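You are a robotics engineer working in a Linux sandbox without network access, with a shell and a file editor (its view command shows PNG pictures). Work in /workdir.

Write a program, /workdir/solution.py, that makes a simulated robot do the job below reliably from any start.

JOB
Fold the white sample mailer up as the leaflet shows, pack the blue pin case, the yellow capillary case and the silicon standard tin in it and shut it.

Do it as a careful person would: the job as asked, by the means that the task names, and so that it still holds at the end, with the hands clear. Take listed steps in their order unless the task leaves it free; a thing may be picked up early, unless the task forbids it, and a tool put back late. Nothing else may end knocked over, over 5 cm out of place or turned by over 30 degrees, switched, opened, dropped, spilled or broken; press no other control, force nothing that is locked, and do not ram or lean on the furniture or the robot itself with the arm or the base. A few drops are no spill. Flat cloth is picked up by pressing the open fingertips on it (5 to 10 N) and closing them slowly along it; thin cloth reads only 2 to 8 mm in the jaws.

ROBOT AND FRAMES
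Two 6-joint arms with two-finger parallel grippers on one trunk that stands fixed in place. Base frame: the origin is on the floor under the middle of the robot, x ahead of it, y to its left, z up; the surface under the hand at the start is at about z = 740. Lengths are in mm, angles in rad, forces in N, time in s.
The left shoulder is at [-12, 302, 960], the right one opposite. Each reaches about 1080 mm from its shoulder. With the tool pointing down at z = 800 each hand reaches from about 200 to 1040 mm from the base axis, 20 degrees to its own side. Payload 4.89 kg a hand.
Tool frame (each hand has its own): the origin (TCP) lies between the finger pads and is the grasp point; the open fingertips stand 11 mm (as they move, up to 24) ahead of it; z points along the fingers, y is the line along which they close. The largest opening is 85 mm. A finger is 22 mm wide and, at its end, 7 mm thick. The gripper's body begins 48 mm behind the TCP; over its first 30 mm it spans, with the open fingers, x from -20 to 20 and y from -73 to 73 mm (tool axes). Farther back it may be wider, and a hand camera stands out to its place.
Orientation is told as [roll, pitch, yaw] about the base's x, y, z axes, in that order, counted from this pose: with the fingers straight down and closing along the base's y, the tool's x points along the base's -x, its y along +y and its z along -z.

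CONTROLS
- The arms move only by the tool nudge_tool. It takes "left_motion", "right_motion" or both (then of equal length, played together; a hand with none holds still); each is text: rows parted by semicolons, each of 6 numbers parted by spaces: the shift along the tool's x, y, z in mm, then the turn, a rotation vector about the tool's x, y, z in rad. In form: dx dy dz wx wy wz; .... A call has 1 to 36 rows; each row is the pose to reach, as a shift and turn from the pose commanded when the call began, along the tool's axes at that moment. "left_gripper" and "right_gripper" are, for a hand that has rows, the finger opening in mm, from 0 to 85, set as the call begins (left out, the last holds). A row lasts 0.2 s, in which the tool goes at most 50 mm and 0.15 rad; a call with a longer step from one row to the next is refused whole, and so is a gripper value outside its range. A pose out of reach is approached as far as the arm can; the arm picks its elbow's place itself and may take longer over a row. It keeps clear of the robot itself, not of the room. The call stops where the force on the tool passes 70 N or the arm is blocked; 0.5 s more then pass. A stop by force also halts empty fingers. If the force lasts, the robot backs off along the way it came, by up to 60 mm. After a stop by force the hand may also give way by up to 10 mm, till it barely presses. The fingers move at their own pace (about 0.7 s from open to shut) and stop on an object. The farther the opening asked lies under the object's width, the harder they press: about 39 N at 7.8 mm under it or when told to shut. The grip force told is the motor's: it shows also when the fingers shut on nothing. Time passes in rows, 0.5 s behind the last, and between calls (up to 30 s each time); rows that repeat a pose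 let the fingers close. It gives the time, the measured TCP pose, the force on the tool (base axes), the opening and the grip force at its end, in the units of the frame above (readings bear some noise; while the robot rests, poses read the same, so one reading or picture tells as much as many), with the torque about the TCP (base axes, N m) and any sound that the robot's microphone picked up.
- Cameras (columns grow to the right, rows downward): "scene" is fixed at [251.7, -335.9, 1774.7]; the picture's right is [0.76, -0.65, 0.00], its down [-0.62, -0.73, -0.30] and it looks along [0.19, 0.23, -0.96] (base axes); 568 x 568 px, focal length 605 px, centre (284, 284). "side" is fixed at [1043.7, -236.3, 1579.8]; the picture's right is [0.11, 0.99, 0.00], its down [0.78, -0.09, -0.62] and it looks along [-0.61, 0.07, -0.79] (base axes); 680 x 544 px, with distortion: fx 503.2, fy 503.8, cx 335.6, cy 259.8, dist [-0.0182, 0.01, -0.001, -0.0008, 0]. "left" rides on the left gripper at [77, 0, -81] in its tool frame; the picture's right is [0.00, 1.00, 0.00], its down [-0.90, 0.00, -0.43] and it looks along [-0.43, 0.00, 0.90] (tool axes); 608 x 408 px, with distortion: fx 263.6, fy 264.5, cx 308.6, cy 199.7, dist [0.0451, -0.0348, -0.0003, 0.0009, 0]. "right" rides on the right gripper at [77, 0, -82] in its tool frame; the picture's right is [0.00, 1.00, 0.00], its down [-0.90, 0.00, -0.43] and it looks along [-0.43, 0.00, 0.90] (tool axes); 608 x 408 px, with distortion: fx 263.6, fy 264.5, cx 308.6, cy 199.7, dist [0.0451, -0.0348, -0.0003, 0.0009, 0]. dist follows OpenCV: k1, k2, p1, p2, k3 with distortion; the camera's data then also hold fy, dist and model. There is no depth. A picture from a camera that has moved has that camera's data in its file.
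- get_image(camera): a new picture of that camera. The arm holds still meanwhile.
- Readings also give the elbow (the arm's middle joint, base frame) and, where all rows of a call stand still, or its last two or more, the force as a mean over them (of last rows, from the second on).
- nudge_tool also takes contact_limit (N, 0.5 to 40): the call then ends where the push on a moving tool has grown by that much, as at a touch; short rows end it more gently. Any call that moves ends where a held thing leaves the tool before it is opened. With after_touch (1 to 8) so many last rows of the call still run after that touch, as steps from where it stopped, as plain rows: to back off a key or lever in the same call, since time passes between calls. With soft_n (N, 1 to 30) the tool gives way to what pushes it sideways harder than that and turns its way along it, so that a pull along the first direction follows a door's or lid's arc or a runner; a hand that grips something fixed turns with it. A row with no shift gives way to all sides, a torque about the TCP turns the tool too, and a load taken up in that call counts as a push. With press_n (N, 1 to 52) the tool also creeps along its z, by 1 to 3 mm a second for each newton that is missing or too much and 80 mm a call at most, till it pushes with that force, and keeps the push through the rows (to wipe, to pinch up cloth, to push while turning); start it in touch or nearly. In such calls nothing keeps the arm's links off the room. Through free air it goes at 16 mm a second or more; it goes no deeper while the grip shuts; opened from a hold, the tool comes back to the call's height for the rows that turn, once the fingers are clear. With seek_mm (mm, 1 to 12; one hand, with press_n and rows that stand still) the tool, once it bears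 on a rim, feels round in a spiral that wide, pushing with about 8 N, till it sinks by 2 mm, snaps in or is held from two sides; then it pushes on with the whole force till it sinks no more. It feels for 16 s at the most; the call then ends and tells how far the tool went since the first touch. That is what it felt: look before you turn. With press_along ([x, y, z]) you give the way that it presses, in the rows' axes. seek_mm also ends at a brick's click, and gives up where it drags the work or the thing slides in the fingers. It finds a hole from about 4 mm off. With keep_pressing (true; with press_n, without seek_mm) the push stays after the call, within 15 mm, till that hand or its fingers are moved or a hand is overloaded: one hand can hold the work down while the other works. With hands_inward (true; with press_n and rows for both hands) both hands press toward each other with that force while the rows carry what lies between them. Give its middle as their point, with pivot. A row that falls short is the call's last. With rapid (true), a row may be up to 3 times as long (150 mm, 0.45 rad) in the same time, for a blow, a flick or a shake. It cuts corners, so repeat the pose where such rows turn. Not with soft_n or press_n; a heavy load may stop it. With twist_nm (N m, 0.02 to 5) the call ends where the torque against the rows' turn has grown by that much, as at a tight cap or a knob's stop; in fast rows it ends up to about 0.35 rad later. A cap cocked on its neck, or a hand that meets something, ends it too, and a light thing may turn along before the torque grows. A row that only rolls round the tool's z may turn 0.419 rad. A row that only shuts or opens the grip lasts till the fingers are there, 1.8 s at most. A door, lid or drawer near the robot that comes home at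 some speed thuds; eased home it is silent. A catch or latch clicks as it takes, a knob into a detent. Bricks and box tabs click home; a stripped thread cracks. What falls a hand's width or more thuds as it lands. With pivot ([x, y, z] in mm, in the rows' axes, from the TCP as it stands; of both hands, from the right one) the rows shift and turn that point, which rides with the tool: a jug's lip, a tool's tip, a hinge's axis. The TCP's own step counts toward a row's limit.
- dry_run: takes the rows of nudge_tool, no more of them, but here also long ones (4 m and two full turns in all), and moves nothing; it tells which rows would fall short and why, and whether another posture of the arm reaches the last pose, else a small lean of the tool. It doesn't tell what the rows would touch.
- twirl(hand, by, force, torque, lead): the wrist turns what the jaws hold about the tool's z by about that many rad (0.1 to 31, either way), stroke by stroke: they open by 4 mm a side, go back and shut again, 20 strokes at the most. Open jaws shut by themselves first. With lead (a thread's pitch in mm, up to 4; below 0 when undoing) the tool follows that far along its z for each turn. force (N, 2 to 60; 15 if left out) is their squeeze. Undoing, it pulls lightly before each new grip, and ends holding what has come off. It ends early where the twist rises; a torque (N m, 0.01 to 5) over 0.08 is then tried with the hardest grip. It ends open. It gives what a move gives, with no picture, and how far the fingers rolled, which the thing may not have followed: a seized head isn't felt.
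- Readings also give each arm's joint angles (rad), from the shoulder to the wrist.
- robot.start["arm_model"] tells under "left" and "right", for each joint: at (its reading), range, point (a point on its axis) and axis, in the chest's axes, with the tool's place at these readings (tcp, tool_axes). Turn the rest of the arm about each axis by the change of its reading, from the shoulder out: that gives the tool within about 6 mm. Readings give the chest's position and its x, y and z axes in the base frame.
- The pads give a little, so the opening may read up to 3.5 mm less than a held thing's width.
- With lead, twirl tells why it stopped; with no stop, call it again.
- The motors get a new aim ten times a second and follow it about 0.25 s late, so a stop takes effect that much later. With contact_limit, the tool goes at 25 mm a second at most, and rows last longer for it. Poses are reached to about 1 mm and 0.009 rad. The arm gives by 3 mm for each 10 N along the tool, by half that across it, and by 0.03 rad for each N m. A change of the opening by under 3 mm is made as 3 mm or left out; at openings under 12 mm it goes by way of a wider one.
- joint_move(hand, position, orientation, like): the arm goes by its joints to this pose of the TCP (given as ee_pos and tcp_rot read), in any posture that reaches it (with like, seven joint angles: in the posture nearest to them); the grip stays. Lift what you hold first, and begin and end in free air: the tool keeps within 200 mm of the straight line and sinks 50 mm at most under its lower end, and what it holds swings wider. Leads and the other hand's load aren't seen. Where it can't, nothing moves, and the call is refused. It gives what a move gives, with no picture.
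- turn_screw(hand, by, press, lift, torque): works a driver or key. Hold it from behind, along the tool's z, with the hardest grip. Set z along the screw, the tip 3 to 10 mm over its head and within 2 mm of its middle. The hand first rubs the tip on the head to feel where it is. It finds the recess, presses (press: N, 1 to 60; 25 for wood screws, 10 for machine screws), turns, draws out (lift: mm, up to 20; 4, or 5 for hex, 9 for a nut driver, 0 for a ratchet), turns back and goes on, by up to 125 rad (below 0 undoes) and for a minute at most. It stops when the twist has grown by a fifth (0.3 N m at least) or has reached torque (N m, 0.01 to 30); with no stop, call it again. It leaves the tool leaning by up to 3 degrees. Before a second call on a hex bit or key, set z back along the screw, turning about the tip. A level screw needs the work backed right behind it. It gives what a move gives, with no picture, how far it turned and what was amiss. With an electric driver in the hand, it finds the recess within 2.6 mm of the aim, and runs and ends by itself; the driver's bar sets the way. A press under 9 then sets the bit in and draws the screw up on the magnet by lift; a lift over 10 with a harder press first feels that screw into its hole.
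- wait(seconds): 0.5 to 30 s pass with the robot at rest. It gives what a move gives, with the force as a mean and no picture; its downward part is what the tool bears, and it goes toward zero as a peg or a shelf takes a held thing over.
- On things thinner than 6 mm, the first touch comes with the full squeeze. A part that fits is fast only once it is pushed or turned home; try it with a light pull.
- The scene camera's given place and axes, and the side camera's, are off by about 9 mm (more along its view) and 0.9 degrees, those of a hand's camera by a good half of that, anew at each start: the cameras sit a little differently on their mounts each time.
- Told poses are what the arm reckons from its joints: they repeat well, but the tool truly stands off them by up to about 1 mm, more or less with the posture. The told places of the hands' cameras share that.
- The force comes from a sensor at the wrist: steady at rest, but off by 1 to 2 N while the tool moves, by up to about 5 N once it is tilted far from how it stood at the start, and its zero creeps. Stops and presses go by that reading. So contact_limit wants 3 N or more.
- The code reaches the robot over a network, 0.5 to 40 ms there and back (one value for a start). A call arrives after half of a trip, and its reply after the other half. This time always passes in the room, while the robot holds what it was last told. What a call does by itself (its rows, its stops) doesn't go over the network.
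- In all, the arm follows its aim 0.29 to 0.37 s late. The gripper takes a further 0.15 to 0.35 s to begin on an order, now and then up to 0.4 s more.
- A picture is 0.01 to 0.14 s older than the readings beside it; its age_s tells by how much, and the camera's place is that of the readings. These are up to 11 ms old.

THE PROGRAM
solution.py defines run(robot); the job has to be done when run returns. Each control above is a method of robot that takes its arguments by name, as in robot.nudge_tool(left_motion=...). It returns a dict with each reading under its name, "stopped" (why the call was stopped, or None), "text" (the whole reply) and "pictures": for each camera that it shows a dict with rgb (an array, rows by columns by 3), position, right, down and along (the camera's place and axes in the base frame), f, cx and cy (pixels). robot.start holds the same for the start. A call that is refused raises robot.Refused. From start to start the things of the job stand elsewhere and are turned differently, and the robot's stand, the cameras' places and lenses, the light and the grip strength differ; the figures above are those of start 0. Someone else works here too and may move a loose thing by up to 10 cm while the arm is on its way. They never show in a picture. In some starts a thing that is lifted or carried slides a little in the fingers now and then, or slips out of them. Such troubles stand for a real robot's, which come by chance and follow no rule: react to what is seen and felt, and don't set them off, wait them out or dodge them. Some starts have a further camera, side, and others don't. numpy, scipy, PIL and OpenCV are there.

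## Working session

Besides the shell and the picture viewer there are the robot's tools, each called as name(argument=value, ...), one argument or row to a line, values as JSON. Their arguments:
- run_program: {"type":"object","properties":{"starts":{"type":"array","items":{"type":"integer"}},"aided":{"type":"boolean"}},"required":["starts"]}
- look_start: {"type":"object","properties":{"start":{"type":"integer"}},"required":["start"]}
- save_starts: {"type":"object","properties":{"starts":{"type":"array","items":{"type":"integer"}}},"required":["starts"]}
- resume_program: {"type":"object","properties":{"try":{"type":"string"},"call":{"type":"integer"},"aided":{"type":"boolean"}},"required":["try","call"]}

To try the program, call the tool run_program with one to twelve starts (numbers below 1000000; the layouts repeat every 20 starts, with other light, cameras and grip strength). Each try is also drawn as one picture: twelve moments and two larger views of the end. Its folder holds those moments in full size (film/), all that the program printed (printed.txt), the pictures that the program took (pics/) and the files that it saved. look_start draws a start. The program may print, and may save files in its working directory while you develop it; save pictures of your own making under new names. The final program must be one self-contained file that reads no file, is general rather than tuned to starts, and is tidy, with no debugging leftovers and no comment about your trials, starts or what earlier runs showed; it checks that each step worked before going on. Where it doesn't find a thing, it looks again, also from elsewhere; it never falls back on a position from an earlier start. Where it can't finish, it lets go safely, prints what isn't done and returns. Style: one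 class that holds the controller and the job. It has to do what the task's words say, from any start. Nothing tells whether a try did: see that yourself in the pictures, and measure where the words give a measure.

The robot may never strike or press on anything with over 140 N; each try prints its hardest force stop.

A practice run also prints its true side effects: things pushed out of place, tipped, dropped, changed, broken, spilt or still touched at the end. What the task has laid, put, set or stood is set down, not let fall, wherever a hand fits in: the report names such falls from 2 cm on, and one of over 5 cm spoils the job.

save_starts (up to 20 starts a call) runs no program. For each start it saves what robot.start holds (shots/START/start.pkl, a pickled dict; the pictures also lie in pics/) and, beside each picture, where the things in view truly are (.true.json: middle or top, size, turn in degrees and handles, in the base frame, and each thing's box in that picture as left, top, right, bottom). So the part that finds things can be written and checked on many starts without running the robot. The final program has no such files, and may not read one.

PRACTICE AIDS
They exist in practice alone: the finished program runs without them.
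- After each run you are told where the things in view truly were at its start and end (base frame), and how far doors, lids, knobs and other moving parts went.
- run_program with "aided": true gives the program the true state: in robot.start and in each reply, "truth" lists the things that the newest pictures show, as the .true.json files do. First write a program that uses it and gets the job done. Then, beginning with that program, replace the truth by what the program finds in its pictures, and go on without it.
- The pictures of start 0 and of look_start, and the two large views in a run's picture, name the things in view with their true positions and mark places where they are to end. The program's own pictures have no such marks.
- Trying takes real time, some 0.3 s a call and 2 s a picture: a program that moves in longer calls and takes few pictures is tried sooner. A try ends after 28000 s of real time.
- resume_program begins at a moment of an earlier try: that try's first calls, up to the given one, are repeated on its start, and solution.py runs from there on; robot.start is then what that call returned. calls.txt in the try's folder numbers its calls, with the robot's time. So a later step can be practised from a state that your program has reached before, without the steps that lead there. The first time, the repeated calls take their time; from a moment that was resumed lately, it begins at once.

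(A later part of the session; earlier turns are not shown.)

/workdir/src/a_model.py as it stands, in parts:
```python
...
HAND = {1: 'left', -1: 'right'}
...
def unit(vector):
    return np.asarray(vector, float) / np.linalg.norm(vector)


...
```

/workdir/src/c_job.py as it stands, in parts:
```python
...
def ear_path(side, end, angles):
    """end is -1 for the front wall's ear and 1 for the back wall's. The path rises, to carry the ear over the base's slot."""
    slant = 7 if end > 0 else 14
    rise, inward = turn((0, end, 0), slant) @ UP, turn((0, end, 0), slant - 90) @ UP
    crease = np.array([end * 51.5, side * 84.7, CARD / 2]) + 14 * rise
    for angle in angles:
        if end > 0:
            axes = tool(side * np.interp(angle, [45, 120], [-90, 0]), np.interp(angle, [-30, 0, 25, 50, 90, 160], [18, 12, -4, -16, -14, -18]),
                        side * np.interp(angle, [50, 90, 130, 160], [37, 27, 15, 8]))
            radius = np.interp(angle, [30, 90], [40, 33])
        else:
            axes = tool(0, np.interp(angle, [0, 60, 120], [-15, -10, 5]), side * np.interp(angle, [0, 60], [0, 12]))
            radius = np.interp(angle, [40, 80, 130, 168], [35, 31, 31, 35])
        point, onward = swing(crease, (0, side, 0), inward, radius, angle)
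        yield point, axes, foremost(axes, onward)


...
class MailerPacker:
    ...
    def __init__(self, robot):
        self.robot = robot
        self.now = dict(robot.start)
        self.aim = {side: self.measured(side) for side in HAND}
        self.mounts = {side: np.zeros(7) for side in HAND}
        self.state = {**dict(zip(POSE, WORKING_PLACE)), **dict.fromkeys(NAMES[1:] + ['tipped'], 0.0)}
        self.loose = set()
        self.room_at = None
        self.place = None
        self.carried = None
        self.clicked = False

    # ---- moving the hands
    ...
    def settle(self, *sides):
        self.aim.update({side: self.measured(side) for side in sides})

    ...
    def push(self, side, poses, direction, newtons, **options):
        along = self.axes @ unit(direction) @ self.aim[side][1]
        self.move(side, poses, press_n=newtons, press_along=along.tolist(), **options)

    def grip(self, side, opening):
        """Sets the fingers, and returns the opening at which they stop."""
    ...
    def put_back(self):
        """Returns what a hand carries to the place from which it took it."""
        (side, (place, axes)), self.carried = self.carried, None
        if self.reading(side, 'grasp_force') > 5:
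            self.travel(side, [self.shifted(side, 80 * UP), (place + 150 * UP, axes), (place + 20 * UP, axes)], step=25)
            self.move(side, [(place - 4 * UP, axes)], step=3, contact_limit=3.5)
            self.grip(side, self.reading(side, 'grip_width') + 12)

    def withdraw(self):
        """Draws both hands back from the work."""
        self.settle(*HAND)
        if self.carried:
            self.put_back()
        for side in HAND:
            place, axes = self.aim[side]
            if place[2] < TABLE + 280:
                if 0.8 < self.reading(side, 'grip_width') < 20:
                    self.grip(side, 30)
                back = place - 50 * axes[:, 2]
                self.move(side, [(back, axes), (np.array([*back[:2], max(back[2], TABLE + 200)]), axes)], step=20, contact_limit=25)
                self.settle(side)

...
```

```bash
cd /workdir; sed -n 297,455p src/c_job.py
```

```text
        self.travel(side, [self.at(point + [-10, 0, 130], axes)], 36)
        self.glance(side)
        self.travel(side, [self.at(point - back * axes[:, 2], axes) for back in (70, 0)], step=20)
        if not 0.8 < self.grip(side, 0) < 6:
            raise Trouble('the front wall is not between the fingers')

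    # ---- the long walls

    def hold_for_front_wall(self):
        """Holds the base with the hand that is worse placed for the front wall, and returns the other one."""
        heading = self.state['heading']
        side = 1 if (heading > 0) == (abs(heading) < 38) else -1
        self.park(side, y=380)
        self.hold(-side, 28, side * 10, tool(0, 30))
        self.travel(side, [self.at((-135, side * 50, 130), tool())], 0)
        self.glance(side)
        return side

    def raise_front_wall(self):
        """Presses a fingertip against the flat wall's far edge, and carries that edge along its arc by friction."""
        side = self.hold_for_front_wall()
        crease, flat = np.array([-51.5, side * 40, CARD / 2]), np.array([-1.0, 0, 0])
        corner, start = foremost(tool(), -flat), (crease + 73 * flat)[:2]
        self.travel(side, [self.at((*start, z), tool(), corner) for z in (60, 5)], 0)
        if not (self.move(side, [self.at((*start, -6), tool(), corner)], step=2, contact_limit=4)
                and self.move(side, [self.shifted(side, -14 * flat)], step=1, contact_limit=3)):
            raise Trouble("the fingertip missed the front wall's edge")
        for newtons in (8.5, 17):
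            self.push(side, [self.aim[side]] * 6, -flat, newtons)
        for low, high, rows in ((0, 10, 8), (10, 26, 9), (26, 46, 8), (46, 66, 7)):
            arc = [swing(crease, flat, UP, 68, angle)[0] for angle in np.linspace(low, high, rows + 1)]
            way = unit(2 * crease - arc[0] - arc[-1])
            self.push(side, [self.shifted(side, point - arc[0]) for point in arc[1:]], way, 17)
            if self.reading(side, 'ft_force') @ self.axes @ way > -2:
                raise Trouble("the front wall's edge slipped off the fingertip")
        self.travel(side, [self.shifted(side, 12 * UP + away * flat) for away in (0, 55)])
        self.park(side, y=380)
        self.let_go(-side)

    def fold_front_wall(self):
        side = self.hold_for_front_wall()
        path = list(front_wall_path(side, np.linspace(21, 146, 18)))
        self.travel(side, [self.at(path[0][0] + [-12, 0, z], *path[0][1:]) for z in (40, 0)])
        self.follow(side, path)
        self.wait(8)
        self.follow(side, front_wall_path(side, np.linspace(130, 65, 6)))
        self.park(side, y=380)
        self.let_go(-side)

    def raise_back_wall(self):
        """One hand holds the flat back wall down while the other tips the base up against it."""
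        def tipping(first, last):
            return [pinch_pose(side, 40, 0, wall - 0.43 * (pitch - start), pitch) for pitch in np.linspace(first, last, 12)]
        side, wall, start = 1 if self.state['y'] > 2 * self.state['heading'] else -1, self.state['front'], self.state['tipped']
        self.pinch(side, *pinch_pose(side, 40, 0, wall, start))
        axes = tool(side * 90, 26, side * -22)
        self.travel(-side, [self.at((94, -side * y, z), axes, foremost(axes, -UP)) for y, z in ((130, 170), (74, 70), (74, 9))], 0)
        self.press_down(-side, foremost(axes, -UP), CARD, 25)
        self.follow(side, tipping(start, 84))
        self.wait(5)
        self.follow(side, tipping(84, 42))
        self.let_go(-side)
        self.follow(side, tipping(42, 0))
        self.let_go(side)
        self.state['tipped'] = 0.0

    def fold_back_wall(self):
        side = 1 if self.state['heading'] > 25 else -1
        path = list(back_wall_path(side, np.linspace(min(28, self.state['back'] - 8), 146, 25)))
        self.travel(side, [self.at(path[0][0] + shift, *path[0][1:]) for shift in ([35, side * 20, 70], [25, 0, 0])], 0)
        self.hold(-side, 0, -side * 195, tool(side * 60), 60)
        self.glance(side)
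        self.follow(side, path)
        self.wait(8)
        self.follow(side, back_wall_path(side, np.linspace(140, 70, 12)))
        self.travel(side, [self.shifted(side, (0, side * 90, 30))])
        self.let_go(-side)

    # ---- the place where both hands reach all of the mailer

    def choose_place(self):
        """The pose nearest to the best one to which the mailer can slide over bare table, with room round it."""
        here = np.array([self.state[name] for name in POSE])
        bar, behind = dots(rectangle(100, 458), 10)[0], dots(rectangle(130, 200), 12)[0] + [120, 0, 0]

        def room(points, pose):
            return self.room_at((points @ turn(UP, pose[2]).T)[:, :2] + pose[:2]).min()

        def cost(pose):
            on_the_way = min(room(bar, here + (pose - here) * share) for share in np.linspace(0.2, 1, 9))
            x, y, heading = pose - WORKING_PLACE
            elbows_bent_further = abs(0.07 * y + 0.4 * heading) - 0.13 * x
            return (np.linalg.norm([x / 40, y / 40, heading / 6]) + max(0, elbows_bent_further - 6) * 1.5
                    + max(0, 6 - on_the_way) / 2 + max(0, 15 - room(behind, pose)) / 5)
        return min(np.array(list(product(range(390, 481, 10), range(-70, 71, 10), range(-12, 13, 3))), float), key=cost)

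    def in_place(self):
        return self.place is None or (np.abs([self.state[name] for name in POSE] - self.place) < [15, 20, 6]).all()

    def slide(self):
        """Pinches the front wall and slides the mailer to its place."""
        side = 1 if self.state['y'] + self.place[1] > 0 else -1
        point, axes = pinch_pose(side, 32, 0, self.state['front'])
        self.pinch(side, point, axes)
        here, poses = np.array([self.state[name] for name in POSE]), []
        for pose in np.linspace(here, self.place, 16):
            self.state.update(zip(POSE, pose))
            poses.append(self.at(point, axes))
        self.move(side, poses, step=12)
        self.let_go(side)
        self.observe()

    # ---- the ears and the side walls

    def fold_ears(self, side):
        self.hold(-side, -4, -side * 75, tool(0, -8))
        for end, name in ((1, f'{HAND[side]} back ear'), (-1, f'{HAND[side]} front ear')):
            if self.state[name] >= LEAST_EAR:
                continue
            self.glance(side)
            path = list(ear_path(side, end, np.linspace(-30, 160, 16)))
            above = ([45, side * 25, 160], [20, side * 10, 50]) if end > 0 else ([-15, side * 10, 130], [-10, side * 5, 40])
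            self.travel(side, [self.at(path[0][0] + shift, *path[0][1:]) for shift in (*above, 0)], 0)
            self.follow(side, path[1:], contact_limit=12)
            self.wait(2)
            self.follow(side, path[-3:6:-2])
            self.travel(side, [self.shifted(side, (-10 * (end > 0), side * 10, 30)), self.at((-30, side * 140, 150), tool(side * -30))])
            self.state[name] = 83
        self.let_go(-side)

    def set_long_walls(self):
        """Pushes the long walls upright again, since the work on their ears has drawn them outward."""
        self.hold(-1, -4, -75, tool(0, -8))
        self.glance(1)
        axes = tool(0, -10, 10)
        way = ((-100, 130), (-90, 55), (-70, 55), (-50.5, 55), (-50.5, 55), (-70, 55), (-85, 55), (-90, 130))
        self.travel(1, [self.at((x, 65, z), axes, foremost(axes, (1, 0, 0))) for x, z in way], 0)
        axes = tool(0, 0, 12)
        way = ((-20, 175, 170), (120, 175, 170), (120, 122, 125), (85, 122, 125), (47, 122, 125), (47, 122, 125), (85, 122, 125), (100, 175, 160))
        self.travel(1, [self.at(point, axes, foremost(axes, (-1, 0, 0))) for point in way])
        self.let_go(-1)

    def raise_side_wall(self, side):
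        """Rocks the mailer over a side wall's crease, so that the table bends that wall up."""
        wall = self.state['front']
        way = [pinch_pose(side, 55, 35, wall + share * (90 - wall), roll=share * 62) for share in np.linspace(0, 1, 13)]
        self.park(-side, y=330)
        self.pinch(side, *way[0])
        self.follow(side, way)
        self.wait(5)
        self.follow(side, way[::-1])
        self.let_go(side)

    def fold_side_wall(self, side):
        """Rolls a raised side wall's liner over the ears and presses the liner's tab into its slot."""
        if self.state[f'{HAND[-side]} wall'] > 80:
            self.hold_wall(-side)
        else:
            self.hold(-side, -8, -side * 75, tool(0, -8))
```

```bash
cd /workdir; cat src/a_model.py
```

```text
"""Folds the sample mailer up, packs the two cases and the tin in it and shuts it.

One hand holds the mailer while the other bends a crease well past its angle, so that it springs back to about square.
The hands' cameras, calibrated on the flat blank, fit a jointed model of the mailer to its edges before and after each step.
Places on the mailer are given in its own frame: origin on the table under the base's middle, x toward the lid, y to the left.
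Lengths are in mm and angles in degrees; side is 1 for left and -1 for right.
"""
import re
from contextlib import suppress
from functools import partial
from itertools import product
from types import SimpleNamespace

import cv2
import numpy as np
from scipy.ndimage import distance_transform_edt, maximum_filter
from scipy.optimize import least_squares
from scipy.spatial.transform import Rotation

HAND = {1: 'left', -1: 'right'}
DOWN = np.diag([-1.0, 1.0, -1.0])
UP = np.array([0.0, 0.0, 1.0])
TABLE = 740.0
CARD = 2.5
POSE = ['x', 'y', 'heading']
WORKING_PLACE = np.array([440.0, 0.0, 0.0])
LEAST_EAR = 62
THICK = 16.0
ITEM_TOP = TABLE + 1.5 * THICK


class Trouble(Exception):
    """A step went wrong and may be tried again."""


class Failure(Exception):
    """The job cannot go on."""


# ---------------------------------------------------------------- geometry

def unit(vector):
    return np.asarray(vector, float) / np.linalg.norm(vector)


def turn(axis, degrees):
    return cv2.Rodrigues(np.asarray(axis, float) * np.radians(degrees))[0]


def tool(yaw=0.0, back=0.0, left=0.0):
    """Tool axes: pointing down, turned by yaw, the wrist leaning toward +x by back and toward +y by left."""
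    wrist = [np.tan(np.radians(back)), np.tan(np.radians(left)), 1.0]
    return Rotation.align_vectors([unit(wrist)], [UP])[0].as_matrix() @ turn(UP, yaw) @ DOWN


def tip(opening=0.0):
    """Where the middle of the fingertips is, in tool axes."""
    return UP * np.interp(opening, [0, 15, 30, 45, 60, 72, 85], [24.3, 24.5, 23.9, 22.2, 19.0, 16.0, 11.2])


def foremost(axes, direction):
    """The point of the tool that lies on a face which the shut fingertips push in a direction."""
    way = axes.T @ unit(direction)
    return tip() + way * (11 * abs(way[0]) + 7 * abs(way[1]))


def between(start, poses, step):
    """The rows that lead from a pose through others, no longer than step each."""
    rows = []
    for (place, axes), (end, end_axes) in zip([start] + poses, poses):
        spin = Rotation.from_matrix(axes.T @ end_axes).as_rotvec()
        count = max(1, int(np.ceil(max(np.linalg.norm(end - place) / step, np.linalg.norm(spin) / 0.14))))
        rows += [(place + (end - place) * share, axes @ Rotation.from_rotvec(spin * share).as_matrix())
                 for share in np.arange(1, count + 1) / count]
    return rows


def motion_text(start, rows):
    place, axes = start
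    return '; '.join(' '.join(f'{value:.4f}' for value in (*(end - place) @ axes, *Rotation.from_matrix(axes.T @ end_axes).as_rotvec()))
                     for end, end_axes in rows)


def swing(crease, flat, toward, radius, angle):
    """A point on the outer face of a flap folded by angle, and the direction in which it goes on folding."""
    cos, sin = np.cos(np.radians(angle)), np.sin(np.radians(angle))
    flat, toward = np.asarray(flat, float), np.asarray(toward, float)
    onward = cos * toward - sin * flat
    return crease + radius * (cos * flat + sin * toward) - CARD / 2 * onward, onward


def lid_frame(angle):
    """The lid's crease, the direction in which the lid runs from it and the direction in which it shuts."""
    cos, sin = np.cos(np.radians(angle)), np.sin(np.radians(angle))
    return np.array([52.7, 0, 69.25]), np.array([-sin, 0, cos]), np.array([-cos, 0, -sin])


def on_tuck(lid, tuck, radius):
    crease, along, _ = lid_frame(lid)
    return crease + 99.5 * along + radius * lid_frame(lid + tuck)[1]


def borders(outline):
    """The sides of a convex outline: their starts, their ends and their outward normals."""
    starts = np.array(outline, float)
    ends = np.roll(starts, -1, axis=0)
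    out = (ends - starts)[:, ::-1] * [1, -1] / np.linalg.norm(ends - starts, axis=1, keepdims=True)
    return starts, ends, out * np.sign(out[0] @ (starts[0] - starts.mean(0)))


def dots(outline, spacing=4.0):
    """Points all along an outline, and the outward normal at each."""
    rows = []
    for start, end, out in zip(*borders(outline)):
        count = max(1, round(np.linalg.norm(end - start) / spacing))
        rows += [(*(start + (end - start) * (k + 0.5) / count), 0, *out, 0) for k in range(count)]
    return np.hsplit(np.array(rows), 2)


def within(outline, points, margin=0.0):
    starts, _, out = borders(outline)
    return (points[..., :2] @ out.T - (starts * out).sum(1)).max(-1) < margin


def rectangle(length, width):
    return [(x * length / 2, y * width / 2) for x, y in ((-1, -1), (1, -1), (1, 1), (-1, 1))]


# ---------------------------------------------------------------- the things of the job

def blank():
    """The mailer's panels as they lie flat: parent, direction away from the crease, and outline from the crease on."""
    panels = {
        'base': (None, None, rectangle(103, 176)),
        'front': ('base', (-1, 0), [(-51.5, -85), (-51.5, 85), (-119.5, 85), (-119.5, -85)]),
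        'back': ('base', (1, 0), [(51.5, -85), (51.5, 85), (119.5, 85), (119.5, -85)]),
        'lid': ('back', (1, 0), [(119.5, -77), (119.5, 77), (219, 77), (219, -77)]),
        'tuck': ('lid', (1, 0), [(219, -72.5), (219, 72.5), (262, 72.5), (275, 66), (280, 53),
                                 (280, -53), (275, -66), (262, -72.5)])}
    ear = [(116.5, 84.7), (54.5, 84.7), (54.5, 128), (58, 132.3), (100.5, 132.3), (116.5, 105.7)]
    for side, name in HAND.items():
        for part, parent, outline in (
                ('back ear', 'back', ear),
                ('front ear', 'front', [(-x, y) for x, y in ear]),
                ('wing', 'lid', [(213, 77), (122, 77), (125.3, 92), (134, 106.5), (149, 124), (165, 136), (193, 136)]),
                ('wall', 'base', [(-53, 88), (53, 88), (53, 156), (-53, 156)]),
                ('ridge', f'{name} wall', [(-49, 156), (49, 156), (49, 163), (-49, 163)]),
                ('liner', f'{name} ridge', [(-48, 163), (48, 163), (45.5, 229), (-45.5, 229)])):
            panels[f'{name} {part}'] = (parent, (0, side), [(x, side * y) for x, y in outline])
    return panels


PANELS = blank()
NAMES = list(PANELS)
CUT, SLOT = -1, -2


def mailer_edges():
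    """Points on the mailer's edges: their panel, place, outward normal and kind (CUT, SLOT or the crease they lie on)."""
    rows = [(0, x, side * 81.7, CARD / 2, 0, 1, 0, SLOT) for side in HAND for x in np.linspace(-9, 9, 7)]
    for index, (name, (parent, _, outline)) in enumerate(PANELS.items()):
        points, out = dots(outline)
        kind = np.full(len(points), CUT)
        for other, (its_parent, _, its_outline) in PANELS.items():
            if name == its_parent or other == parent:
                kind[within(its_outline, points, 0.4)] = index if other == parent else NAMES.index(other)
        notch = (name == 'front') & (kind == CUT) & (np.abs(points[:, 1]) < 13)
        rows += list(np.column_stack([np.full(len(points), index), points, out, kind])[~notch])
    table = np.array(rows)
    return SimpleNamespace(panel=table[:, 0].astype(int), point=table[:, 1:4], out=table[:, 4:7], kind=table[:, 7].astype(int))


EDGES = mailer_edges()


def shapes(crease):
    """The angles that a crease may have. A side wall may also be curled, and the mailer may rest tipped on its back wall."""
    *side, kind = crease.split()
    if kind == 'back':
        return [{'back': angle, 'tipped': 0.0} for angle in np.arange(0, 100, 1.5)]
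    if kind == 'tipped':
        return [{'back': angle, 'tipped': angle} for angle in np.arange(6, 50, 3.0)]
    if kind == 'wall':
        curls = [{f'{side[0]} ridge': ridge, f'{side[0]} liner': liner} for ridge, liner in ((0, 0), (55, 0), (55, 45), (92, 88))]
        return [{crease: angle, **curl} for curl in curls for angle in np.arange(0, 91, 3.0)]
    low, high, step = {'front': (0, 100, 3), 'lid': (-45, 92, 2)}.get(kind, (-15, 125, 3))
    return [{crease: angle} for angle in np.arange(low, high, float(step))]


def frames(state):
    """The rotations and shifts that take the panels from the flat blank to their places in the room."""
    spin, pitch, crease = turn(UP, state['heading']), turn((0, 1, 0), state['tipped']), np.array([51.5, 0, 0])
    placed = {'base': (spin @ pitch, [state['x'], state['y'], TABLE + CARD / 2] + spin @ (crease - pitch @ crease))}
    for name in NAMES[1:]:
        parent, (dx, dy), outline = PANELS[name]
        fold, crease = turn((dy, -dx, 0), state[name]), np.array([*outline[0], 0])
        spin, shift = placed[parent]
        placed[name] = spin @ fold, shift + spin @ (crease - fold @ crease)
    return [np.array(column) for column in zip(*placed.values())]


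# The tint is what sets a thing's colour apart, from the logarithms of red, green and blue against white; patch is its area.
TIN = SimpleNamespace(name='silicon standard tin', width=42, round=True, patch=(25, 500),
                      outline=[(21 * np.cos(a), 21 * np.sin(a)) for a in np.arange(32) * np.pi / 16],
                      tint=lambda r, g, b: (g - r > 0.2) & (g - b > 0.1))
BLUE = SimpleNamespace(name='blue pin case', width=50, round=False, patch=(500, 7000), outline=rectangle(80, 50),
                       tint=lambda r, g, b: (b - r > 0.5) & (b - g > 0.28))
YELLOW = SimpleNamespace(name='yellow capillary case', width=30, round=False, patch=(400, 6000), outline=rectangle(100, 30),
                         tint=lambda r, g, b: (r - b > 0.5) & (g - b > 0.38) & (g > -1.1))

# Where each thing is set down in the box, and how it is held: the tool's yaw and lean, how far off its middle and how deep.
BERTHS = [(TIN, SimpleNamespace(middle=(18, 10, CARD), yaw=0, lean=-10, ahead=0, depth=11)),
          (BLUE, SimpleNamespace(middle=(3, -11, CARD), yaw=0, lean=0, ahead=10, depth=12)),
          (YELLOW, SimpleNamespace(middle=(0, 0, CARD + THICK), yaw=90, lean=0, ahead=0, depth=7))]
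```

```bash
cd /workdir; cat src/b_vision.py
```

```text
# ---------------------------------------------------------------- finding edges in pictures

def make_view(picture, hand):
    """A picture freed of distortion, with its camera and the derivatives by which edges are found."""
    lens = np.array([[picture['f'], 0, picture['cx']], [0, picture.get('fy', picture['f']), picture['cy']], [0, 0, 1]])
    rgb = cv2.undistort(np.ascontiguousarray(picture['rgb']), lens, np.array(picture.get('dist', np.zeros(5)), float))
    log = np.log(rgb.astype(np.float32) + 10)
    log -= np.median(log[log.mean(2) >= np.median(log.mean(2))], 0)
    light = cv2.GaussianBlur(log.mean(2), (0, 0), 0.8)
    warmth = cv2.GaussianBlur(log[..., 0] - log[..., 2], (0, 0), 1.2)
    black = ((light < np.percentile(light, 70) - 0.75) & (np.abs(warmth) < 0.45)).astype(np.uint8)
    dark, void = (cv2.dilate(mask.astype(np.uint8), np.ones((9, 9))) > 0
                  for mask in (cv2.morphologyEx(black, cv2.MORPH_OPEN, np.ones((7, 7))), rgb.max(2) == 0))

    def derive(image, *orders):
        return [cv2.Sobel(image, -1, dx, dy) / (8 if dx + dy == 1 else 4) for dx, dy in orders]
    return SimpleNamespace(
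        hand=hand, lens=lens, log=log, dark=dark, shown=1 - void.astype(np.float32),
        slopes=np.dstack(derive(light, (1, 0), (0, 1)) + derive(1.5 * warmth, (1, 0), (0, 1))),
        bends=np.dstack(derive(light, (2, 0), (1, 1), (0, 2))), position=np.array(picture['position'], float),
        axes=np.array([picture['right'], picture['down'], picture['along']], float))


def mounted(view, mount):
    """A view's camera, corrected by its mount's shift (mm), turn (degrees) and zoom (per cent)."""
    zoom = np.diag([1 + mount[6] / 100, 1 + mount[6] / 100, 1])
    return SimpleNamespace(place=view.position + mount[:3] @ view.axes, matrix=view.lens @ zoom @ turn(mount[3:6], 1) @ view.axes)


def pixels(camera, points):
    seen = (points - camera.place) @ camera.matrix.T
    return seen[..., :2] / np.maximum(seen[..., 2:], 1)


def covered(view, centres, radius):
    """The part of a view that balls round the centres would cover."""
    mask = np.zeros(view.shown.shape, np.uint8)
    for centre in centres:
        depth = (centre - view.camera.place) @ view.axes[2]
        if depth > 60:
            cv2.circle(mask, pixels(view.camera, centre).astype(int).tolist(), int(view.lens[0, 0] * radius / depth), 1, -1)
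    return mask > 0


def sample(image, uv):
    uv = np.ascontiguousarray(np.clip(uv, -9, 9999), np.float32)
    return cv2.remap(image, uv.reshape(len(uv), -1, 2), None, cv2.INTER_LINEAR).reshape(uv.shape[:-1] + image.shape[2:])


def step_strength(slopes, nx, ny):
    """How sharply light and warmth change along the direction (nx, ny)."""
    lx, ly, wx, wy = np.moveaxis(slopes, -1, 0)
    return np.maximum(np.hypot(lx * nx + ly * ny, wx * nx + wy * ny) - 0.7 * np.abs(lx * ny - ly * nx), 0)


def line_strength(bends, nx, ny):
    """How strong a dark line runs across the direction (nx, ny)."""
    xx, xy, yy = np.moveaxis(bends, -1, 0)
    return np.maximum(0.6 * (xx * nx * nx + 2 * xy * nx * ny + yy * ny * ny), 0)


def clearness(strength):
    return strength ** 2 / (strength ** 2 + 0.02 ** 2)


def edge_normals(camera, points, along):
    """The normals in the picture of edges through the points; zero for an edge that is seen end on."""
    normal = (pixels(camera, points + along) - pixels(camera, points))[:, ::-1] * [1, -1]
    length = np.linalg.norm(normal, axis=1, keepdims=True)
    return normal / np.maximum(length, 1e-6) * (length > 0.2)


def mailer_marks(state, camera):
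    """The points of the mailer's edges that it turns to a camera. Cut edges show as dark lines, the others as steps."""
    spins, shifts = frames(state)
    spin = spins[EDGES.panel]
    points = np.einsum('nij,nj->ni', spin, EDGES.point) + shifts[EDGES.panel]
    out, face, ray = np.einsum('nij,nj->ni', spin, EDGES.out), spin[:, :, 2], camera.place - points
    ray /= np.linalg.norm(ray, axis=1, keepdims=True)
    normal = edge_normals(camera, points, np.cross(out, face))
    thickness = np.abs(((pixels(camera, points + CARD * face) - pixels(camera, points)) * normal).sum(1))
    line = (EDGES.kind == SLOT) | (EDGES.kind == CUT) & ((ray * out).sum(1) > 0) & (thickness > 1.1)
    shown = normal.any(1) & ((EDGES.kind < 0) | (np.abs([state.get(name, 0) for name in NAMES])[EDGES.kind] > 35))
    for index, (_, _, outline) in enumerate(PANELS.values()):
        start, way = (points - shifts[index]) @ spins[index], ray @ spins[index]
        reach = -start[:, 2] / np.where(np.abs(way[:, 2]) < 1e-6, 1e-6, way[:, 2])
        shown &= ~((reach > 2) & (EDGES.panel != index) & within(outline, start + reach[:, None] * way, 1.5))
    local = (EDGES.point + (~line * np.sign((ray * face).sum(1)))[:, None] * CARD / 2 * UP)[shown]
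    panel = EDGES.panel[shown]

    def place(state):
        spins, shifts = frames(state)
        return np.einsum('nij,nj->ni', spins[panel], local) + shifts[panel]
    return SimpleNamespace(place=place, normal=normal[shown], line=line[shown])


def item_marks(item, state, camera):
    """The points of a case's outline as a camera sees it, or of the tin's top edge, since its bright side hardly shows."""
    rim, out = dots(item.outline, 3.0)
    spin, middle = turn(UP, state['heading']), np.array([state['x'], state['y'], state['top']])
    near = (((camera.place - middle) @ spin - rim) * out).sum(1, keepdims=True) > 0
    local = rim - 0.4 * out - (near & (not item.round)) * (THICK * UP + 0.7 * out)

    def place(state):
        return local @ turn(UP, state['heading']).T + [state['x'], state['y'], state['top']]
    return SimpleNamespace(place=place, normal=edge_normals(camera, place(state), np.cross(out, UP) @ spin.T),
                           line=np.zeros(len(local), bool))


def match(view, camera, marks, state, reach):
    """Looks along the marks' normals for edges: where these lie, how clear they are, and which marks the view shows."""
    uv = pixels(camera, marks.place(state))
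    offsets = np.arange(-reach - 0.5, reach + 0.6, 0.5)
    scan, (nx, ny) = uv[:, None] + offsets[:, None] * marks.normal[:, None], marks.normal.T[..., None]
    strength = sample(view.shown, scan) * np.where(marks.line[:, None], line_strength(sample(view.bends, scan), nx, ny),
                                                   step_strength(sample(view.slopes, scan), nx, ny))
    before, here, after, offsets = strength[:, :-2], strength[:, 1:-1], strength[:, 2:], offsets[1:-1]
    peak = clearness(here) * ((here > before) & (here >= after))
    best = np.arange(len(uv)), np.argmax(peak * here ** 0.3 * np.exp(-0.5 * (offsets / reach) ** 2), axis=1)
    vertex = 0.25 * (after - before)[best] / np.maximum((2 * here - before - after)[best], 1e-6)
    offset, shown = offsets[best[1]] + np.clip(vertex, -0.25, 0.25), sample(view.shown, uv) > 0.9
    return SimpleNamespace(uv=uv + offset[:, None] * marks.normal, offset=offset, clear=peak[best] * shown, shown=shown)


def support(model, state, views, reach=1.5):
    """How many marks of a model the views show, and how many of these lie on clear edges."""
    found = [match(view, view.camera, model(state, view.camera), state, reach) for view in views]
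    return (sum(one.shown.sum() for one in found),
            sum((one.clear * np.exp(-0.5 * (one.offset / reach) ** 2)).sum() for one in found))


def merit(model, state, views, reach=2.5):
    shown, met = support(model, state, views, reach)
    return met - 0.4 * shown


def agreement(model, state, views):
    shown, met = support(model, state, views)
    return met / (shown + 5)


def fit(model, state, free, views, reaches, mounts=None):
    """Moves the free values of a state till the model lies on the views' edges. Mounts, if given, are corrected too."""
    hands = list(mounts or {})
    prior = np.r_[[state[name] for name in free], np.zeros(7 * len(hands))]
    spread = np.r_[[5 if name in PANELS else 10 for name in free], [6, 6, 6, 0.7, 0.7, 0.7, 0.3] * len(hands)]
    values = np.concatenate([prior[:len(free)]] + [mounts[hand] for hand in hands])

    def unpack(values):
        trial = dict(zip(hands, values[len(free):].reshape(-1, 7)))
        return {**state, **dict(zip(free, values))}, [mounted(view, trial[view.hand]) if hands else view.camera for view in views]

    for reach in reaches:
        now, cameras = unpack(values)
        marks = [model(now, camera) for camera in cameras]
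        found = [match(view, camera, one, now, reach) for view, camera, one in zip(views, cameras, marks)]

        def misfit(values):
            trial, cameras = unpack(values)
            off = np.concatenate([edges.clear * ((pixels(camera, one.place(trial)) - edges.uv) * one.normal).sum(1)
                                  for camera, one, edges in zip(cameras, marks, found)])
            softened = np.sign(off) * reach / 4 * np.sqrt(np.log1p((4 * off / reach) ** 2))
            return np.r_[(values - prior) / spread, softened]
        values = least_squares(misfit, values, x_scale=spread, max_nfev=12).x
    if hands:
        mounts.update(zip(hands, values[len(free):].reshape(-1, 7)))
        for view in views:
            view.camera = mounted(view, mounts[view.hand])
    return unpack(values)[0]


def search(model, state, views, span, step, angles, count):
    """The best few places of a model within a span of where the state has it, turned by any of the angles."""
    steps = np.arange(-span, span + 0.1, step)
    shifts = np.stack(np.meshgrid(steps, steps, [0.0], indexing='ij'), -1).reshape(-1, 3)
    scores = np.zeros((len(angles), len(shifts)), np.float32)
    for view in views:
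        height, width = view.shown.shape
        maps = []
        for angle in np.arange(12) * np.pi / 12:
            clear = cv2.dilate(clearness(step_strength(view.slopes, np.cos(angle), np.sin(angle))).astype(np.float32), np.ones((5, 5)))
            maps.append(np.pad((cv2.GaussianBlur(clear, (0, 0), 2) - cv2.GaussianBlur(clear, (0, 0), 14)) * view.shown, 1))
        maps, moved = np.array(maps), (shifts @ view.camera.matrix.T).astype(np.float32)
        for score, angle in zip(scores, angles):
            turned = {**state, 'heading': state['heading'] + angle}
            marks = model(turned, view.camera)
            some = slice(None, None, 1 + len(marks.normal) // 250)
            seen = ((marks.place(turned)[some] - view.camera.place) @ view.camera.matrix.T).astype(np.float32)[:, None] + moved
            u, v = np.moveaxis(seen[..., :2] / np.maximum(seen[..., 2:], 1), -1, 0) + 1.5
            way = np.round(np.arctan2(marks.normal[some, 1], marks.normal[some, 0]) * 12 / np.pi).astype(int) % 12
            score += maps[way[:, None], np.clip(v, 0, height + 1).astype(int), np.clip(u, 0, width + 1).astype(int)].mean(0)
    scores = scores.reshape(len(angles), len(steps), len(steps))
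    peaks = np.argwhere(scores == maximum_filter(scores, 5))
    return [{**state, 'heading': state['heading'] + angles[k], 'x': state['x'] + steps[i], 'y': state['y'] + steps[j]}
            for k, i, j in peaks[np.argsort(-scores[tuple(peaks.T)])[:count]]]


def measure_mailer(state, views, creases):
    """The mailer near a state as the views show it. The given creases may have any angle."""
    creases = [name for name in state if name in creases]
    state = fit(mailer_marks, state, POSE, views, (8, 5))
    for reaches in ((4, 3), (3, 2)):
        for crease in creases:
            state = max([state] + [{**state, **shape} for shape in shapes(crease)], key=lambda trial: merit(mailer_marks, trial, views))
        state = fit(mailer_marks, state, POSE + creases, views, reaches)
    return state


def coloured_places(item, view, top):
    """Where patches of an item's colour and size lie, if they are at the height top."""
    tinted = item.tint(*np.moveaxis(cv2.GaussianBlur(view.log, (0, 0), 0.7), -1, 0)).astype(np.uint8)
    _, _, stats, middles = cv2.connectedComponentsWithStats(cv2.morphologyEx(tinted, cv2.MORPH_CLOSE, np.ones((5, 5))))
    for area, middle in zip(stats[1:, cv2.CC_STAT_AREA], middles[1:]):
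        ray = np.linalg.solve(view.camera.matrix, [*middle, 1])
        fall = max(-ray[2], 1e-3)
        depth = (view.camera.place[2] - top) / fall
        x, y, _ = view.camera.place + depth * ray
        if item.patch[0] < area * (depth / view.lens[0, 0]) ** 2 / fall < item.patch[1] and 200 < x < 850 and abs(y) < 700:
            yield x, y


def has_colour(item, state, view):
    """Whether a view shows an item's colour on its top."""
    grid = np.stack(np.meshgrid(np.arange(-49, 50, 2), np.arange(-25, 26, 2), [0]), -1).reshape(-1, 3)
    points = grid[within(item.outline, grid, -1)] @ turn(UP, state['heading']).T + [state['x'], state['y'], state['top']]
    return item.tint(*sample(view.log, pixels(view.camera, points)).T).mean() > (0.02 if item.round else 0.25)


def find_item(item, views, expected=None, top=ITEM_TOP):
    """The item as the best of the views shows it, or None. It is sought where its colour shows and where it is expected."""
    model, angles = partial(item_marks, item), [0] if item.round else np.arange(-90, 90, 5)
    free, found = ['x', 'y', 'top'] + ['heading'] * (not item.round), []
    for view in views:
        trials = [{**expected, 'top': top}] if expected else []
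        for x, y in coloured_places(item, view, top):
            trials += search(model, {'x': x, 'y': y, 'top': top, 'heading': 0}, [view], 27 if item.round else 45, 3, angles, 6)
        for trial in trials:
            trial = fit(model, trial, free, [view], (4, 3, 2))
            if agreement(model, trial, [view]) > (0.6 if item.round else 0.7) and has_colour(item, trial, view):
                found.append((merit(model, trial, [view], 1.5) - 0.5 * abs(trial['top'] - top), trial))
    return max(found, key=lambda pair: pair[0])[1] if found else None


def bare_table(state, views):
    """A function that tells how far points lie inside the bare part of the table, from views of the flat blank."""
    corner, pitch = np.array([100.0, -600.0]), 4.0
    grid = np.dstack([corner + pitch * np.moveaxis(np.mgrid[:180, :300], 0, -1), np.full((180, 300), TABLE)])
    local = (grid - [state['x'], state['y'], TABLE]) @ turn(UP, state['heading'])
    under, around = (np.any([within(outline, local, margin) for _, _, outline in PANELS.values()], 0) for margin in (6, 25))
    votes, looks = np.zeros(under.shape), np.zeros(under.shape)
    for view in views:
        uv = pixels(view.camera, grid)
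        shown, colour = sample(view.shown, uv) > 0.9, sample(cv2.GaussianBlur(view.log, (0, 0), 1.5), uv)
        if (shown & around & ~under).any():
            colour = colour - np.median(colour[shown & around & ~under], 0)
            votes += shown & (np.abs(colour[..., 0] - colour[..., 2]) < 0.06) & (np.abs(colour.mean(2)) < 0.4)
            looks += shown
    bare = cv2.medianBlur((under | (votes > 0.4 * looks)).astype(np.uint8), 3)
    room = pitch * (distance_transform_edt(np.pad(bare, 1))[1:-1, 1:-1] - distance_transform_edt(1 - bare) - bare + 0.5)

    def room_at(points):
        index = np.clip(np.round((points - corner) / pitch).astype(int), 0, np.array(room.shape) - 1)
        return room[index[..., 0], index[..., 1]]
    return room_at
```

```bash
cd /workdir; python3 - <<'E'
import re
p='src/c_job.py'; s=open(p).read()
s=s.replace("side * np.interp(angle, [0, 60], [0, 12]))","side * np.interp(angle, [0, 45, 105, 135, 160], [5, 32, 32, 20, 10]))")
s=s.replace('''        """Draws both hands back from the work."""
        self.settle(*HAND)
        if self.carried:
            self.put_back()
        for side in HAND:
''','''        """Draws both hands back from the work, last the one that holds it down."""
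        self.settle(*HAND)
        if self.carried:
            self.put_back()
        for side in sorted(HAND, key=lambda side: side == self.holder):
''')
s=s.replace("        self.carried = None\n        self.clicked = False\n","        self.holder = None\n        self.carried = None\n        self.clicked = False\n")
s=s.replace('''        along = self.axes @ unit(direction) @ self.aim[side][1]
''','''        along = self.axes @ unit(direction) @ self.aim[side][1]
        if 'keep_pressing' in options:
            self.holder = side
''')
open(p,'w').write(s)
E
cat /tmp/x.py; sed -n 285,298p src/c_job.py; cat dev/build.py; timeout 200 python3 dev/fake2.py 2>&1 | tail -30
```

```text
_f = Dev.follow
def follow(self, side, path, **o):
    path = list(path)
    if 'contact_limit' not in o: return _f(self, side, path, **o)
    for k in range(0, len(path), 2):
        try: _f(self, side, path[k:k+2], **o)
        finally:
            self.robot.get_image(camera='scene'); t = self.truth(1)
            print('   row', k, np.round(self.reading(side, 'ft_force')), np.round(self.where(side, tip())), ' '.join('%s=%.0f' % (ABBR.get(k, k), v) for k, v in t.items() if k in ('front', 'back') or 'ear' in k and HAND[side] in k))
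Dev.follow = follow
        self.travel(side, [self.at((-5, side * 84.5, z), axes, tip(30)) for z in (140, 80, 40, 12)])
        if not 6.5 < self.grip(side, 6) < 14:
            raise Trouble('the side wall is not between the fingers')
        self.push(side, [self.aim[side]] * 5, -UP, 25, keep_pressing=True)

    def hold_ridge(self, side):
        """Presses on top of a finished side wall, leaning away from the lid's wings."""
        axes, offset = tool(side * -90, 0, side * 28), tip(58) + [-5, 0, 0]
        self.travel(side, [self.at((-12, side * 125, 170), axes, offset)], 58)
        self.glance(side)
        self.travel(side, [self.at((-12, side * 88.5, z), axes, offset) for z in (100, 76)])
        self.press_down(side, offset, 68, 28)

    def pinch(self, side, point, axes):
"""build.py final | dev [ck=RUN:CALL] [watch=a,b] [stop=key,key]"""
import sys,glob,zlib,base64,re
src=''.join(open('/workdir/src/'+f).read() for f in ('a_model.py','b_vision.py','c_job.py'))
if sys.argv[1]=='dev':
    o=dict(a.split('=',1) for a in sys.argv[2:]); res={}
    for ck in filter(None,o.get('ck','').split(',')):
        run,c=ck.split(':'); d=glob.glob('/workdir/runs/%s*'%run)[0]
        res=base64.b64encode(zlib.compress(open('%s/ck%03d.pkl'%(d,int(c)),'rb').read())).decode()
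    w=open('/workdir/dev/wrap.py').read().replace("RESUME.get(round(float(robot.start['clock']), 1)) if RESUME else None","RESUME")
    src+=w+'\nRESUME=%r\nWATCH=%r\nSTOP=%r\n'%(res or None,o.get('watch','').split(',') if o.get('watch') else [],o.get('stop','').split(','))+(open(o['extra']).read() if 'extra' in o else '')
open('/workdir/solution.py','w').write(src); compile(src,'solution.py','exec'); print('built',len(src.split('\n')))
0(463 -155 -32) t=604 slide[440   0   0] front_wall hands 3 @54
1(427 -56 11) t=598 slide[440   0   0] 
2(476 -45 16) t=601 slide[430   0   0] ears 1 standard 3 l@199
3(375 -70 1) t=598 slide[440   0   0] 
4(388 11 -8) t=596 slide[440   0   0] front_wall hands 3 @51 | pack blue joint 6 r2@439
5(476 -92 0) t=600 slide[440   0   0] front_wall hands 3 @52 | ears 1 standard 3 l@199
6(375 -4 4) t=598 slide[410  10  -3] ears -1 joint 10 r2@176
7(360 -43 14) t=597 slide[400 -30   6] ears -1 joint 8 r2@177 | ears 1 joint 10 l2@214 | ears 1 standard 3 l@198
8(379 -33 -7) t=597 slide[440   0   0] front_wall hands 3 @50 | pack yell joint 9 r2@475
9(478 29 7) t=597 slide[440   0   0] 
10(415 96 17) t=599 slide[430  20   0] 
11(372 21 4) t=598 slide[440   0   0] pack blue joint 6 r2@440
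12(466 17 0) t=599 slide[440  20   0] front_wall hands 3 @51
13(406 83 -50) t=603 slide[440 -10   0] back_wall laundry  4 l@113
14(479 -8 2) t=599 slide[440   0   0] 
15(376 8 32) t=601 slide[440  20   0] pack blue stand 5 r@443
16(403 65 18) t=599 slide[420 -10   0] 
17(441 76 -23) t=598 slide[440  10   0] front_wall hands 3 @51
18(441 -66 -29) t=604 slide[440   0   0] front_wall hands 3 @53
19(366 82 -27) t=597 slide[440  70   0] raise_front_wall arms 11 upperw3@11 | front_wall arms 11 upperw3@45 | front_wall hands 3 @51 | ears 1 joint 8 l2@217 | pack blue joint 10 r2@441
```

```bash
cd /workdir; cat dev/fake2.py; python3 dev/build.py dev ck=048_start11:101 stop=set_long_walls extra=/tmp/x.py
```

```text
import sys; sys.path.insert(0,'/workdir/dev')
from fake import *
src=''.join(open('/workdir/src/'+f).read() for f in ('a_model.py','b_vision.py','c_job.py'))
class F2(Fake):
    def nudge_tool(s,**a):
        if 'press_along' in a: s.way=s.pose['left' if 'left_motion' in a else 'right'][1]@np.array(a['press_along'])
        return super().nudge_tool(**a)
    def reply(s,stopped=None):
        r=super().reply(stopped and 'as much as was asked')
        for h in s.arm: r[h+'_ft_force']=-40*getattr(s,'way',-np.eye(3)[2]); r[h+'_grasp_force']=20; r[h+'_grip_width']=s.w[h]+(3 if s.w[h] in (6,0) else 5 if s.w[h] in (37,45,25) and s.stage.startswith('pack') else 0)
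        return r
def check(n):
    g={}; exec(src,g); f=F2(n); T=f.T; notes=[]; g['print']=lambda *a:notes.append(a[0])
    def item(it,views,*a):
        t=T[it.name]; return dict(x=t['centre'][0],y=t['centre'][1],top=764.,heading=t['yaw'])
    g['find_item']=item
    def room(P):
        P=np.c_[P,np.full(len(P),745.)]; d=[]
        for p in P[::3]: d.append(min(f.obst(p[None]).values()))
        return np.array(d)
    class J(g['MailerPacker']):
        def look(s,side): return None
        def survey(s):
            f.stage='survey'; s.park(1,-1); s.state.update(x=f.c[0],y=f.c[1],heading=np.degrees(f.a))
            G=np.array([100.,-600])+8*np.moveaxis(np.mgrid[:90,:150],0,-1); R=np.array([[min(f.obst(np.array([[*p,745.]])).values()) for p in r] for r in G])
            s.room_at=lambda P:R[tuple(np.moveaxis(np.clip(np.round((P-[100,-600])/8).astype(int),0,np.array(R.shape)-1),-1,0))]
        def glance(s,*a): pass
        def observe(s,c=()): s.park(1,-1)
        def is_packed(s,it,b): super().is_packed(it,b); return True
        def slide(s): st=f.stage; f.stage='slide'; notes.append('slide%s'%s.place.astype(int)); super().slide(); f.stage=st
        def achieve(s,act,done,c):
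            f.stage=act.__name__ if hasattr(act,'__name__') else '%s %s'%(act.func.__name__,str(getattr(act.args[0],'name',act.args[0]))[:4]); super().achieve(act,done,c)
    J(f).run()
    return '%d(%.0f %.0f %.0f) t=%.0f %s '%(n,*f.c,np.degrees(f.a),f.t,' '.join(x for x in notes if not x.startswith('The mailer is')))+' | '.join('%s %s %.0f %s@%.0f'%(k[0].replace('fold_',''),k[1],*v) for k,v in f.worst.items() if v[0]<LIM[k[1]] and not (k[0].startswith('pack') and k[1] in ('dispatch','standard')))
if __name__=='__main__':
    from multiprocessing import Pool
    with Pool(2) as p:
        for r in p.imap(check,eval(sys.argv[1]) if len(sys.argv)>1 else range(20)): print(r,flush=True)
built 1364
```

resume_program(
  try="048_start11",
  call=101,
  aided=true,
)

```text
start 11: the program ran to its end; ended at 337 s after 100 calls; force stops 0; side effects: none; picture: runs/050_start11/film.png
truly, at the start (base frame, mm): white sample mailer middle [372.0, 21.0, 741.0], turned -86.0 degrees; blue pin case middle [336.0, -324.0, 756.0], turned 82.0 degrees; white sample mailer inside top [376.0, 21.0, 743.0], turned -86.0 degrees; yellow capillary case middle [415.0, -335.0, 756.0], turned 82.0 degrees; silicon standard tin middle [487.0, 356.0, 756.0], turned 18.0 degrees; lint-free cloth middle [616.0, -548.0, 851.0], its own corners [[711.0, -612.0, 851.0], [681.0, -458.0, 852.0], [526.0, -486.0, 853.0], [557.0, -640.0, 851.0]], 100% lying open; sponge middle [810.0, -550.0, 866.0]; white sample mailer left lid wing middle [533.0, 136.0, 741.0], turned to 0.0 degrees (shut 90.0, open 0.0); white sample mailer left back ear middle [448.0, 135.0, 741.0], turned to 0.0 degrees (shut 90.0, open 0.0); dispatch board middle [380.0, -330.0, 744.0], turned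 82.0 degrees; mailer leaflet middle [773.0, -106.0, 873.0], turned -90.0 degrees; white sample mailer lid middle [541.0, 34.0, 741.0], turned to -0.0 degrees (shut 90.0, open 0.0); white sample mailer tuck flap middle [621.0, 41.0, 741.0], turned to -0.0 degrees (shut 90.0, open 0.0); white sample mailer back wall middle [458.0, 28.0, 741.0], turned to -0.0 degrees (shut 90.0, open 0.0); white sample mailer left outer wall middle [363.0, 143.0, 741.0], turned to -0.0 degrees (shut 90.0, open 0.0); white sample mailer left wall top middle [360.0, 180.0, 741.0], turned to -0.0 degrees (shut 90.0, open 0.0)
truly, at the end (base frame, mm): white sample mailer middle [437.0, -3.0, 741.0], turned -91.0 degrees; blue pin case middle [336.0, -324.0, 756.0], turned 82.0 degrees; white sample mailer inside top [441.0, -3.0, 743.0], turned -91.0 degrees; yellow capillary case middle [415.0, -335.0, 756.0], turned 82.0 degrees; silicon standard tin middle [487.0, 356.0, 756.0], turned 18.0 degrees; white sample mailer right lid wing middle [518.0, -106.0, 855.0], turned to 1.4 degrees (shut 90.0, open 0.0); white sample mailer left lid wing middle [521.0, 98.0, 855.0], turned to 0.0 degrees (shut 90.0, open 0.0); white sample mailer tuck flap middle [541.0, -4.0, 932.0], turned to 0.1 degrees (shut 90.0, open 0.0); white sample mailer right front ear middle [401.0, -88.0, 778.0], turned to 88.5 degrees (shut 90.0, open 0.0); white sample mailer left front ear middle [402.0, 82.0, 778.0], turned to 90.0 degrees (shut 90.0, open 0.0); white sample mailer right inner wall middle [435.0, -199.0, 742.0], turned to -0.0 degrees (shut 90.0, open 0.0); white sample mailer left inner wall middle [439.0, 193.0, 742.0], turned to 0.5 degrees (shut 90.0, open 0.0); white sample mailer right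 back ear middle [474.0, -90.0, 779.0], turned to 86.0 degrees (shut 90.0, open 0.0); white sample mailer left back ear middle [476.0, 83.0, 779.0], turned to 86.9 degrees (shut 90.0, open 0.0); white sample mailer right wall top middle [435.0, -163.0, 742.0], turned to 0.1 degrees (shut 90.0, open 0.0); white sample mailer left wall top middle [438.0, 157.0, 742.0], turned to 0.2 degrees (shut 90.0, open 0.0)
truly, parts that move: white sample mailer left lid wing turns from 90 (shut) to 0 (open) degrees: 0 at the start, 0 to 0 on the way, 0 at the end; white sample mailer left back ear turns from 90 (shut) to 0 (open) degrees: 0 at the start, -4 to 155.2 on the way, 86.9 at the end; white sample mailer lid turns from 90 (shut) to 0 (open) degrees: -0 at the start, -0 to 0.5 on the way, 0.5 at the end; white sample mailer tuck flap turns from 90 (shut) to 0 (open) degrees: -0 at the start, -0 to 0.1 on the way, 0.1 at the end; white sample mailer back wall turns from 90 (shut) to 0 (open) degrees: -0 at the start, -0 to 92.9 on the way, 74.3 at the end; white sample mailer left outer wall turns from 90 (shut) to 0 (open) degrees: -0 at the start, -0 to 0.3 on the way, -0 at the end; white sample mailer left wall top turns from 90 (shut) to 0 (open) degrees: -0 at the start, -0.4 to 0.2 on the way, 0.2 at the end; white sample mailer right lid wing turns from 90 (shut) to 0 (open) degrees: 1.4 at the start, 1.4 to 1.4 on the way, 1.4 at the end
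```

```bash
cd /workdir; grep -E "row|==|Try" runs/050_start11/log.txt | cut -c1-170
```

```text
== fold_ears -1 c101 t215
   row 0 [-1.  0.  0.] [  66. -124.   13.] Fro=83 Bac=81 rbEar=1
   row 2 [-0. -1.  1.] [  52. -127.   15.] Fro=83 Bac=90 rbEar=17
   row 4 [ 1. -1.  1.] [  37. -121.   17.] Fro=83 Bac=93 rbEar=39
   row 6 [ 0. -2.  0.] [  25. -108.   19.] Fro=83 rbEar=66 rfEar=-6
   row 8 [ 0. -2.  1.] [ 20. -93.  19.] Fro=83 Bac=80 rbEar=92 rfEar=-6
   row 10 [ 0. -2.  1.] [ 20. -77.  19.] Fro=83 Bac=76 rbEar=117 rfEar=-6
   row 12 [-0. -1.  0.] [ 25. -64.  19.] Fro=83 Bac=75 rbEar=142 rfEar=-6
   row 14 [-1. -1.  2.] [ 31. -59.  18.] Fro=83 Bac=72 rbEar=153 rfEar=-6
   row 0 [ 0. -0.  1.] [ -70. -118.   11.] Fro=83 Bac=72 rbEar=86 rfEar=-6
   row 2 [-3. -0. -0.] [ -55. -122.   15.] Fro=85 Bac=72 rbEar=86 rfEar=15
   row 4 [-2. -1.  0.] [ -39. -118.   18.] Fro=88 Bac=72 rbEar=86 rfEar=40
   row 6 [-2. -2.  1.] [ -29. -105.   21.] Fro=87 Bac=72 rbEar=86 rfEar=66
   row 8 [-1. -2. -0.] [-24. -89.  22.] Fro=87 Bac=72 rbEar=86 rfEar=95
   row 10 [-1. -2.  0.] [-23. -78.  23.] Fro=84 Bac=72 rbEar=86 rfEar=121
   row 12 [ 0. -1.  1.] [-27. -64.  22.] Fro=79 Bac=72 rbEar=86 rfEar=146
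   row 14 [ 0. -0.  0.] [-31. -57.  21.] Fro=75 Bac=72 rbEar=86 rfEar=158
== fold_ears 1 c151 t271
   row 0 [0. 2. 2.] [ 66. 124.  13.] Fro=79 Bac=79 lbEar=3
   row 2 [2. 1. 2.] [ 51. 127.  15.] Fro=79 Bac=90 lbEar=19
   row 4 [1. 2. 2.] [ 36. 121.  16.] Bac=92 lbEar=40 lfEar=-6
   row 6 [0. 2. 1.] [ 24. 108.  17.] Bac=85 lbEar=69 lfEar=-6
   row 8 [-0.  2.  1.] [20. 93. 18.] Fro=79 Bac=81 lbEar=94 lfEar=-6
   row 10 [-1.  2.  1.] [20. 77. 19.] Fro=79 Bac=79 lbEar=120 lfEar=-6
   row 12 [-0.  1.  1.] [25. 64. 18.] Fro=79 Bac=76 lbEar=144 lfEar=-6
   row 14 [-1.  1.  1.] [30. 59. 17.] Fro=79 Bac=75 lbEar=155 lfEar=-6
   row 0 [-0. -0.  1.] [-70. 118.  10.] Fro=79 Bac=74 lbEar=87 lfEar=-5
   row 2 [-2.  1.  1.] [-56. 122.  14.] Fro=79 Bac=74 lbEar=87 lfEar=17
   row 4 [-1.  2.  0.] [-39. 118.  18.] Fro=79 Bac=74 lbEar=87 lfEar=43
   row 6 [-1.  3.  2.] [-29. 105.  21.] Fro=79 Bac=74 lbEar=87 lfEar=69
   row 8 [-0.  4.  0.] [-24.  90.  21.] Fro=79 Bac=74 lbEar=87 lfEar=95
   row 10 [1. 3. 2.] [-23.  78.  22.] Fro=79 Bac=74 lbEar=87 lfEar=120
   row 12 [ 1.  2. -0.] [-26.  64.  21.] Fro=79 Bac=74 lbEar=87 lfEar=147
   row 14 [0. 2. 0.] [-31.  58.  21.] Fro=79 Bac=74 lbEar=87 lfEar=161
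```

```bash
cd /workdir; python3 dev/build.py dev; cat dev/brief.sh
```

```text
built 1354
#!/bin/bash
for d in /workdir/runs/$1*; do echo "## $(basename $d) $(grep -c '^==' $d/log.txt) steps"; python3 - $d/log.txt <<'PY'
import sys,re
L=open(sys.argv[1]).read().split('\n'); last=''; key=None; obs=''
for l in L:
    if l.startswith('=='):
        k=re.sub(r' c\d+ t\d+','',l)
        if k==key: print('  ',obs[:150]); print(l[:60],'(again)')
        key=k; last=l; continue
    if l.startswith('  OBS'): obs=l
    m=re.match(r'  (gl.|OBS) c\d+ t\d+ a(\S+)',l)
    odd = (m and float(m[2])<0.52) or l.startswith(('Trying','Not done','The mailer','END','Traceback','  File')) or 'Error' in l or (l.startswith('     >') and 'left the tool' not in l and 'click' not in l) or (l.startswith('  item') and 'None None' in l)
    f=re.search(r'F \[(.*?)\]',l)
    if f and 'press_down' not in l and 'hold_wall' not in l and sum(float(x)**2 for x in f[1].split())>24**2: odd=True
    if m and any(abs(int(a)-int(b))>3 for a,b in re.findall(r' (-?\d+)\((-?\d+)\)',l)): odd=True
    if odd: print('   [%s]'%last[3:28].split(' c')[0], l.strip()[:150])
PY
done
```

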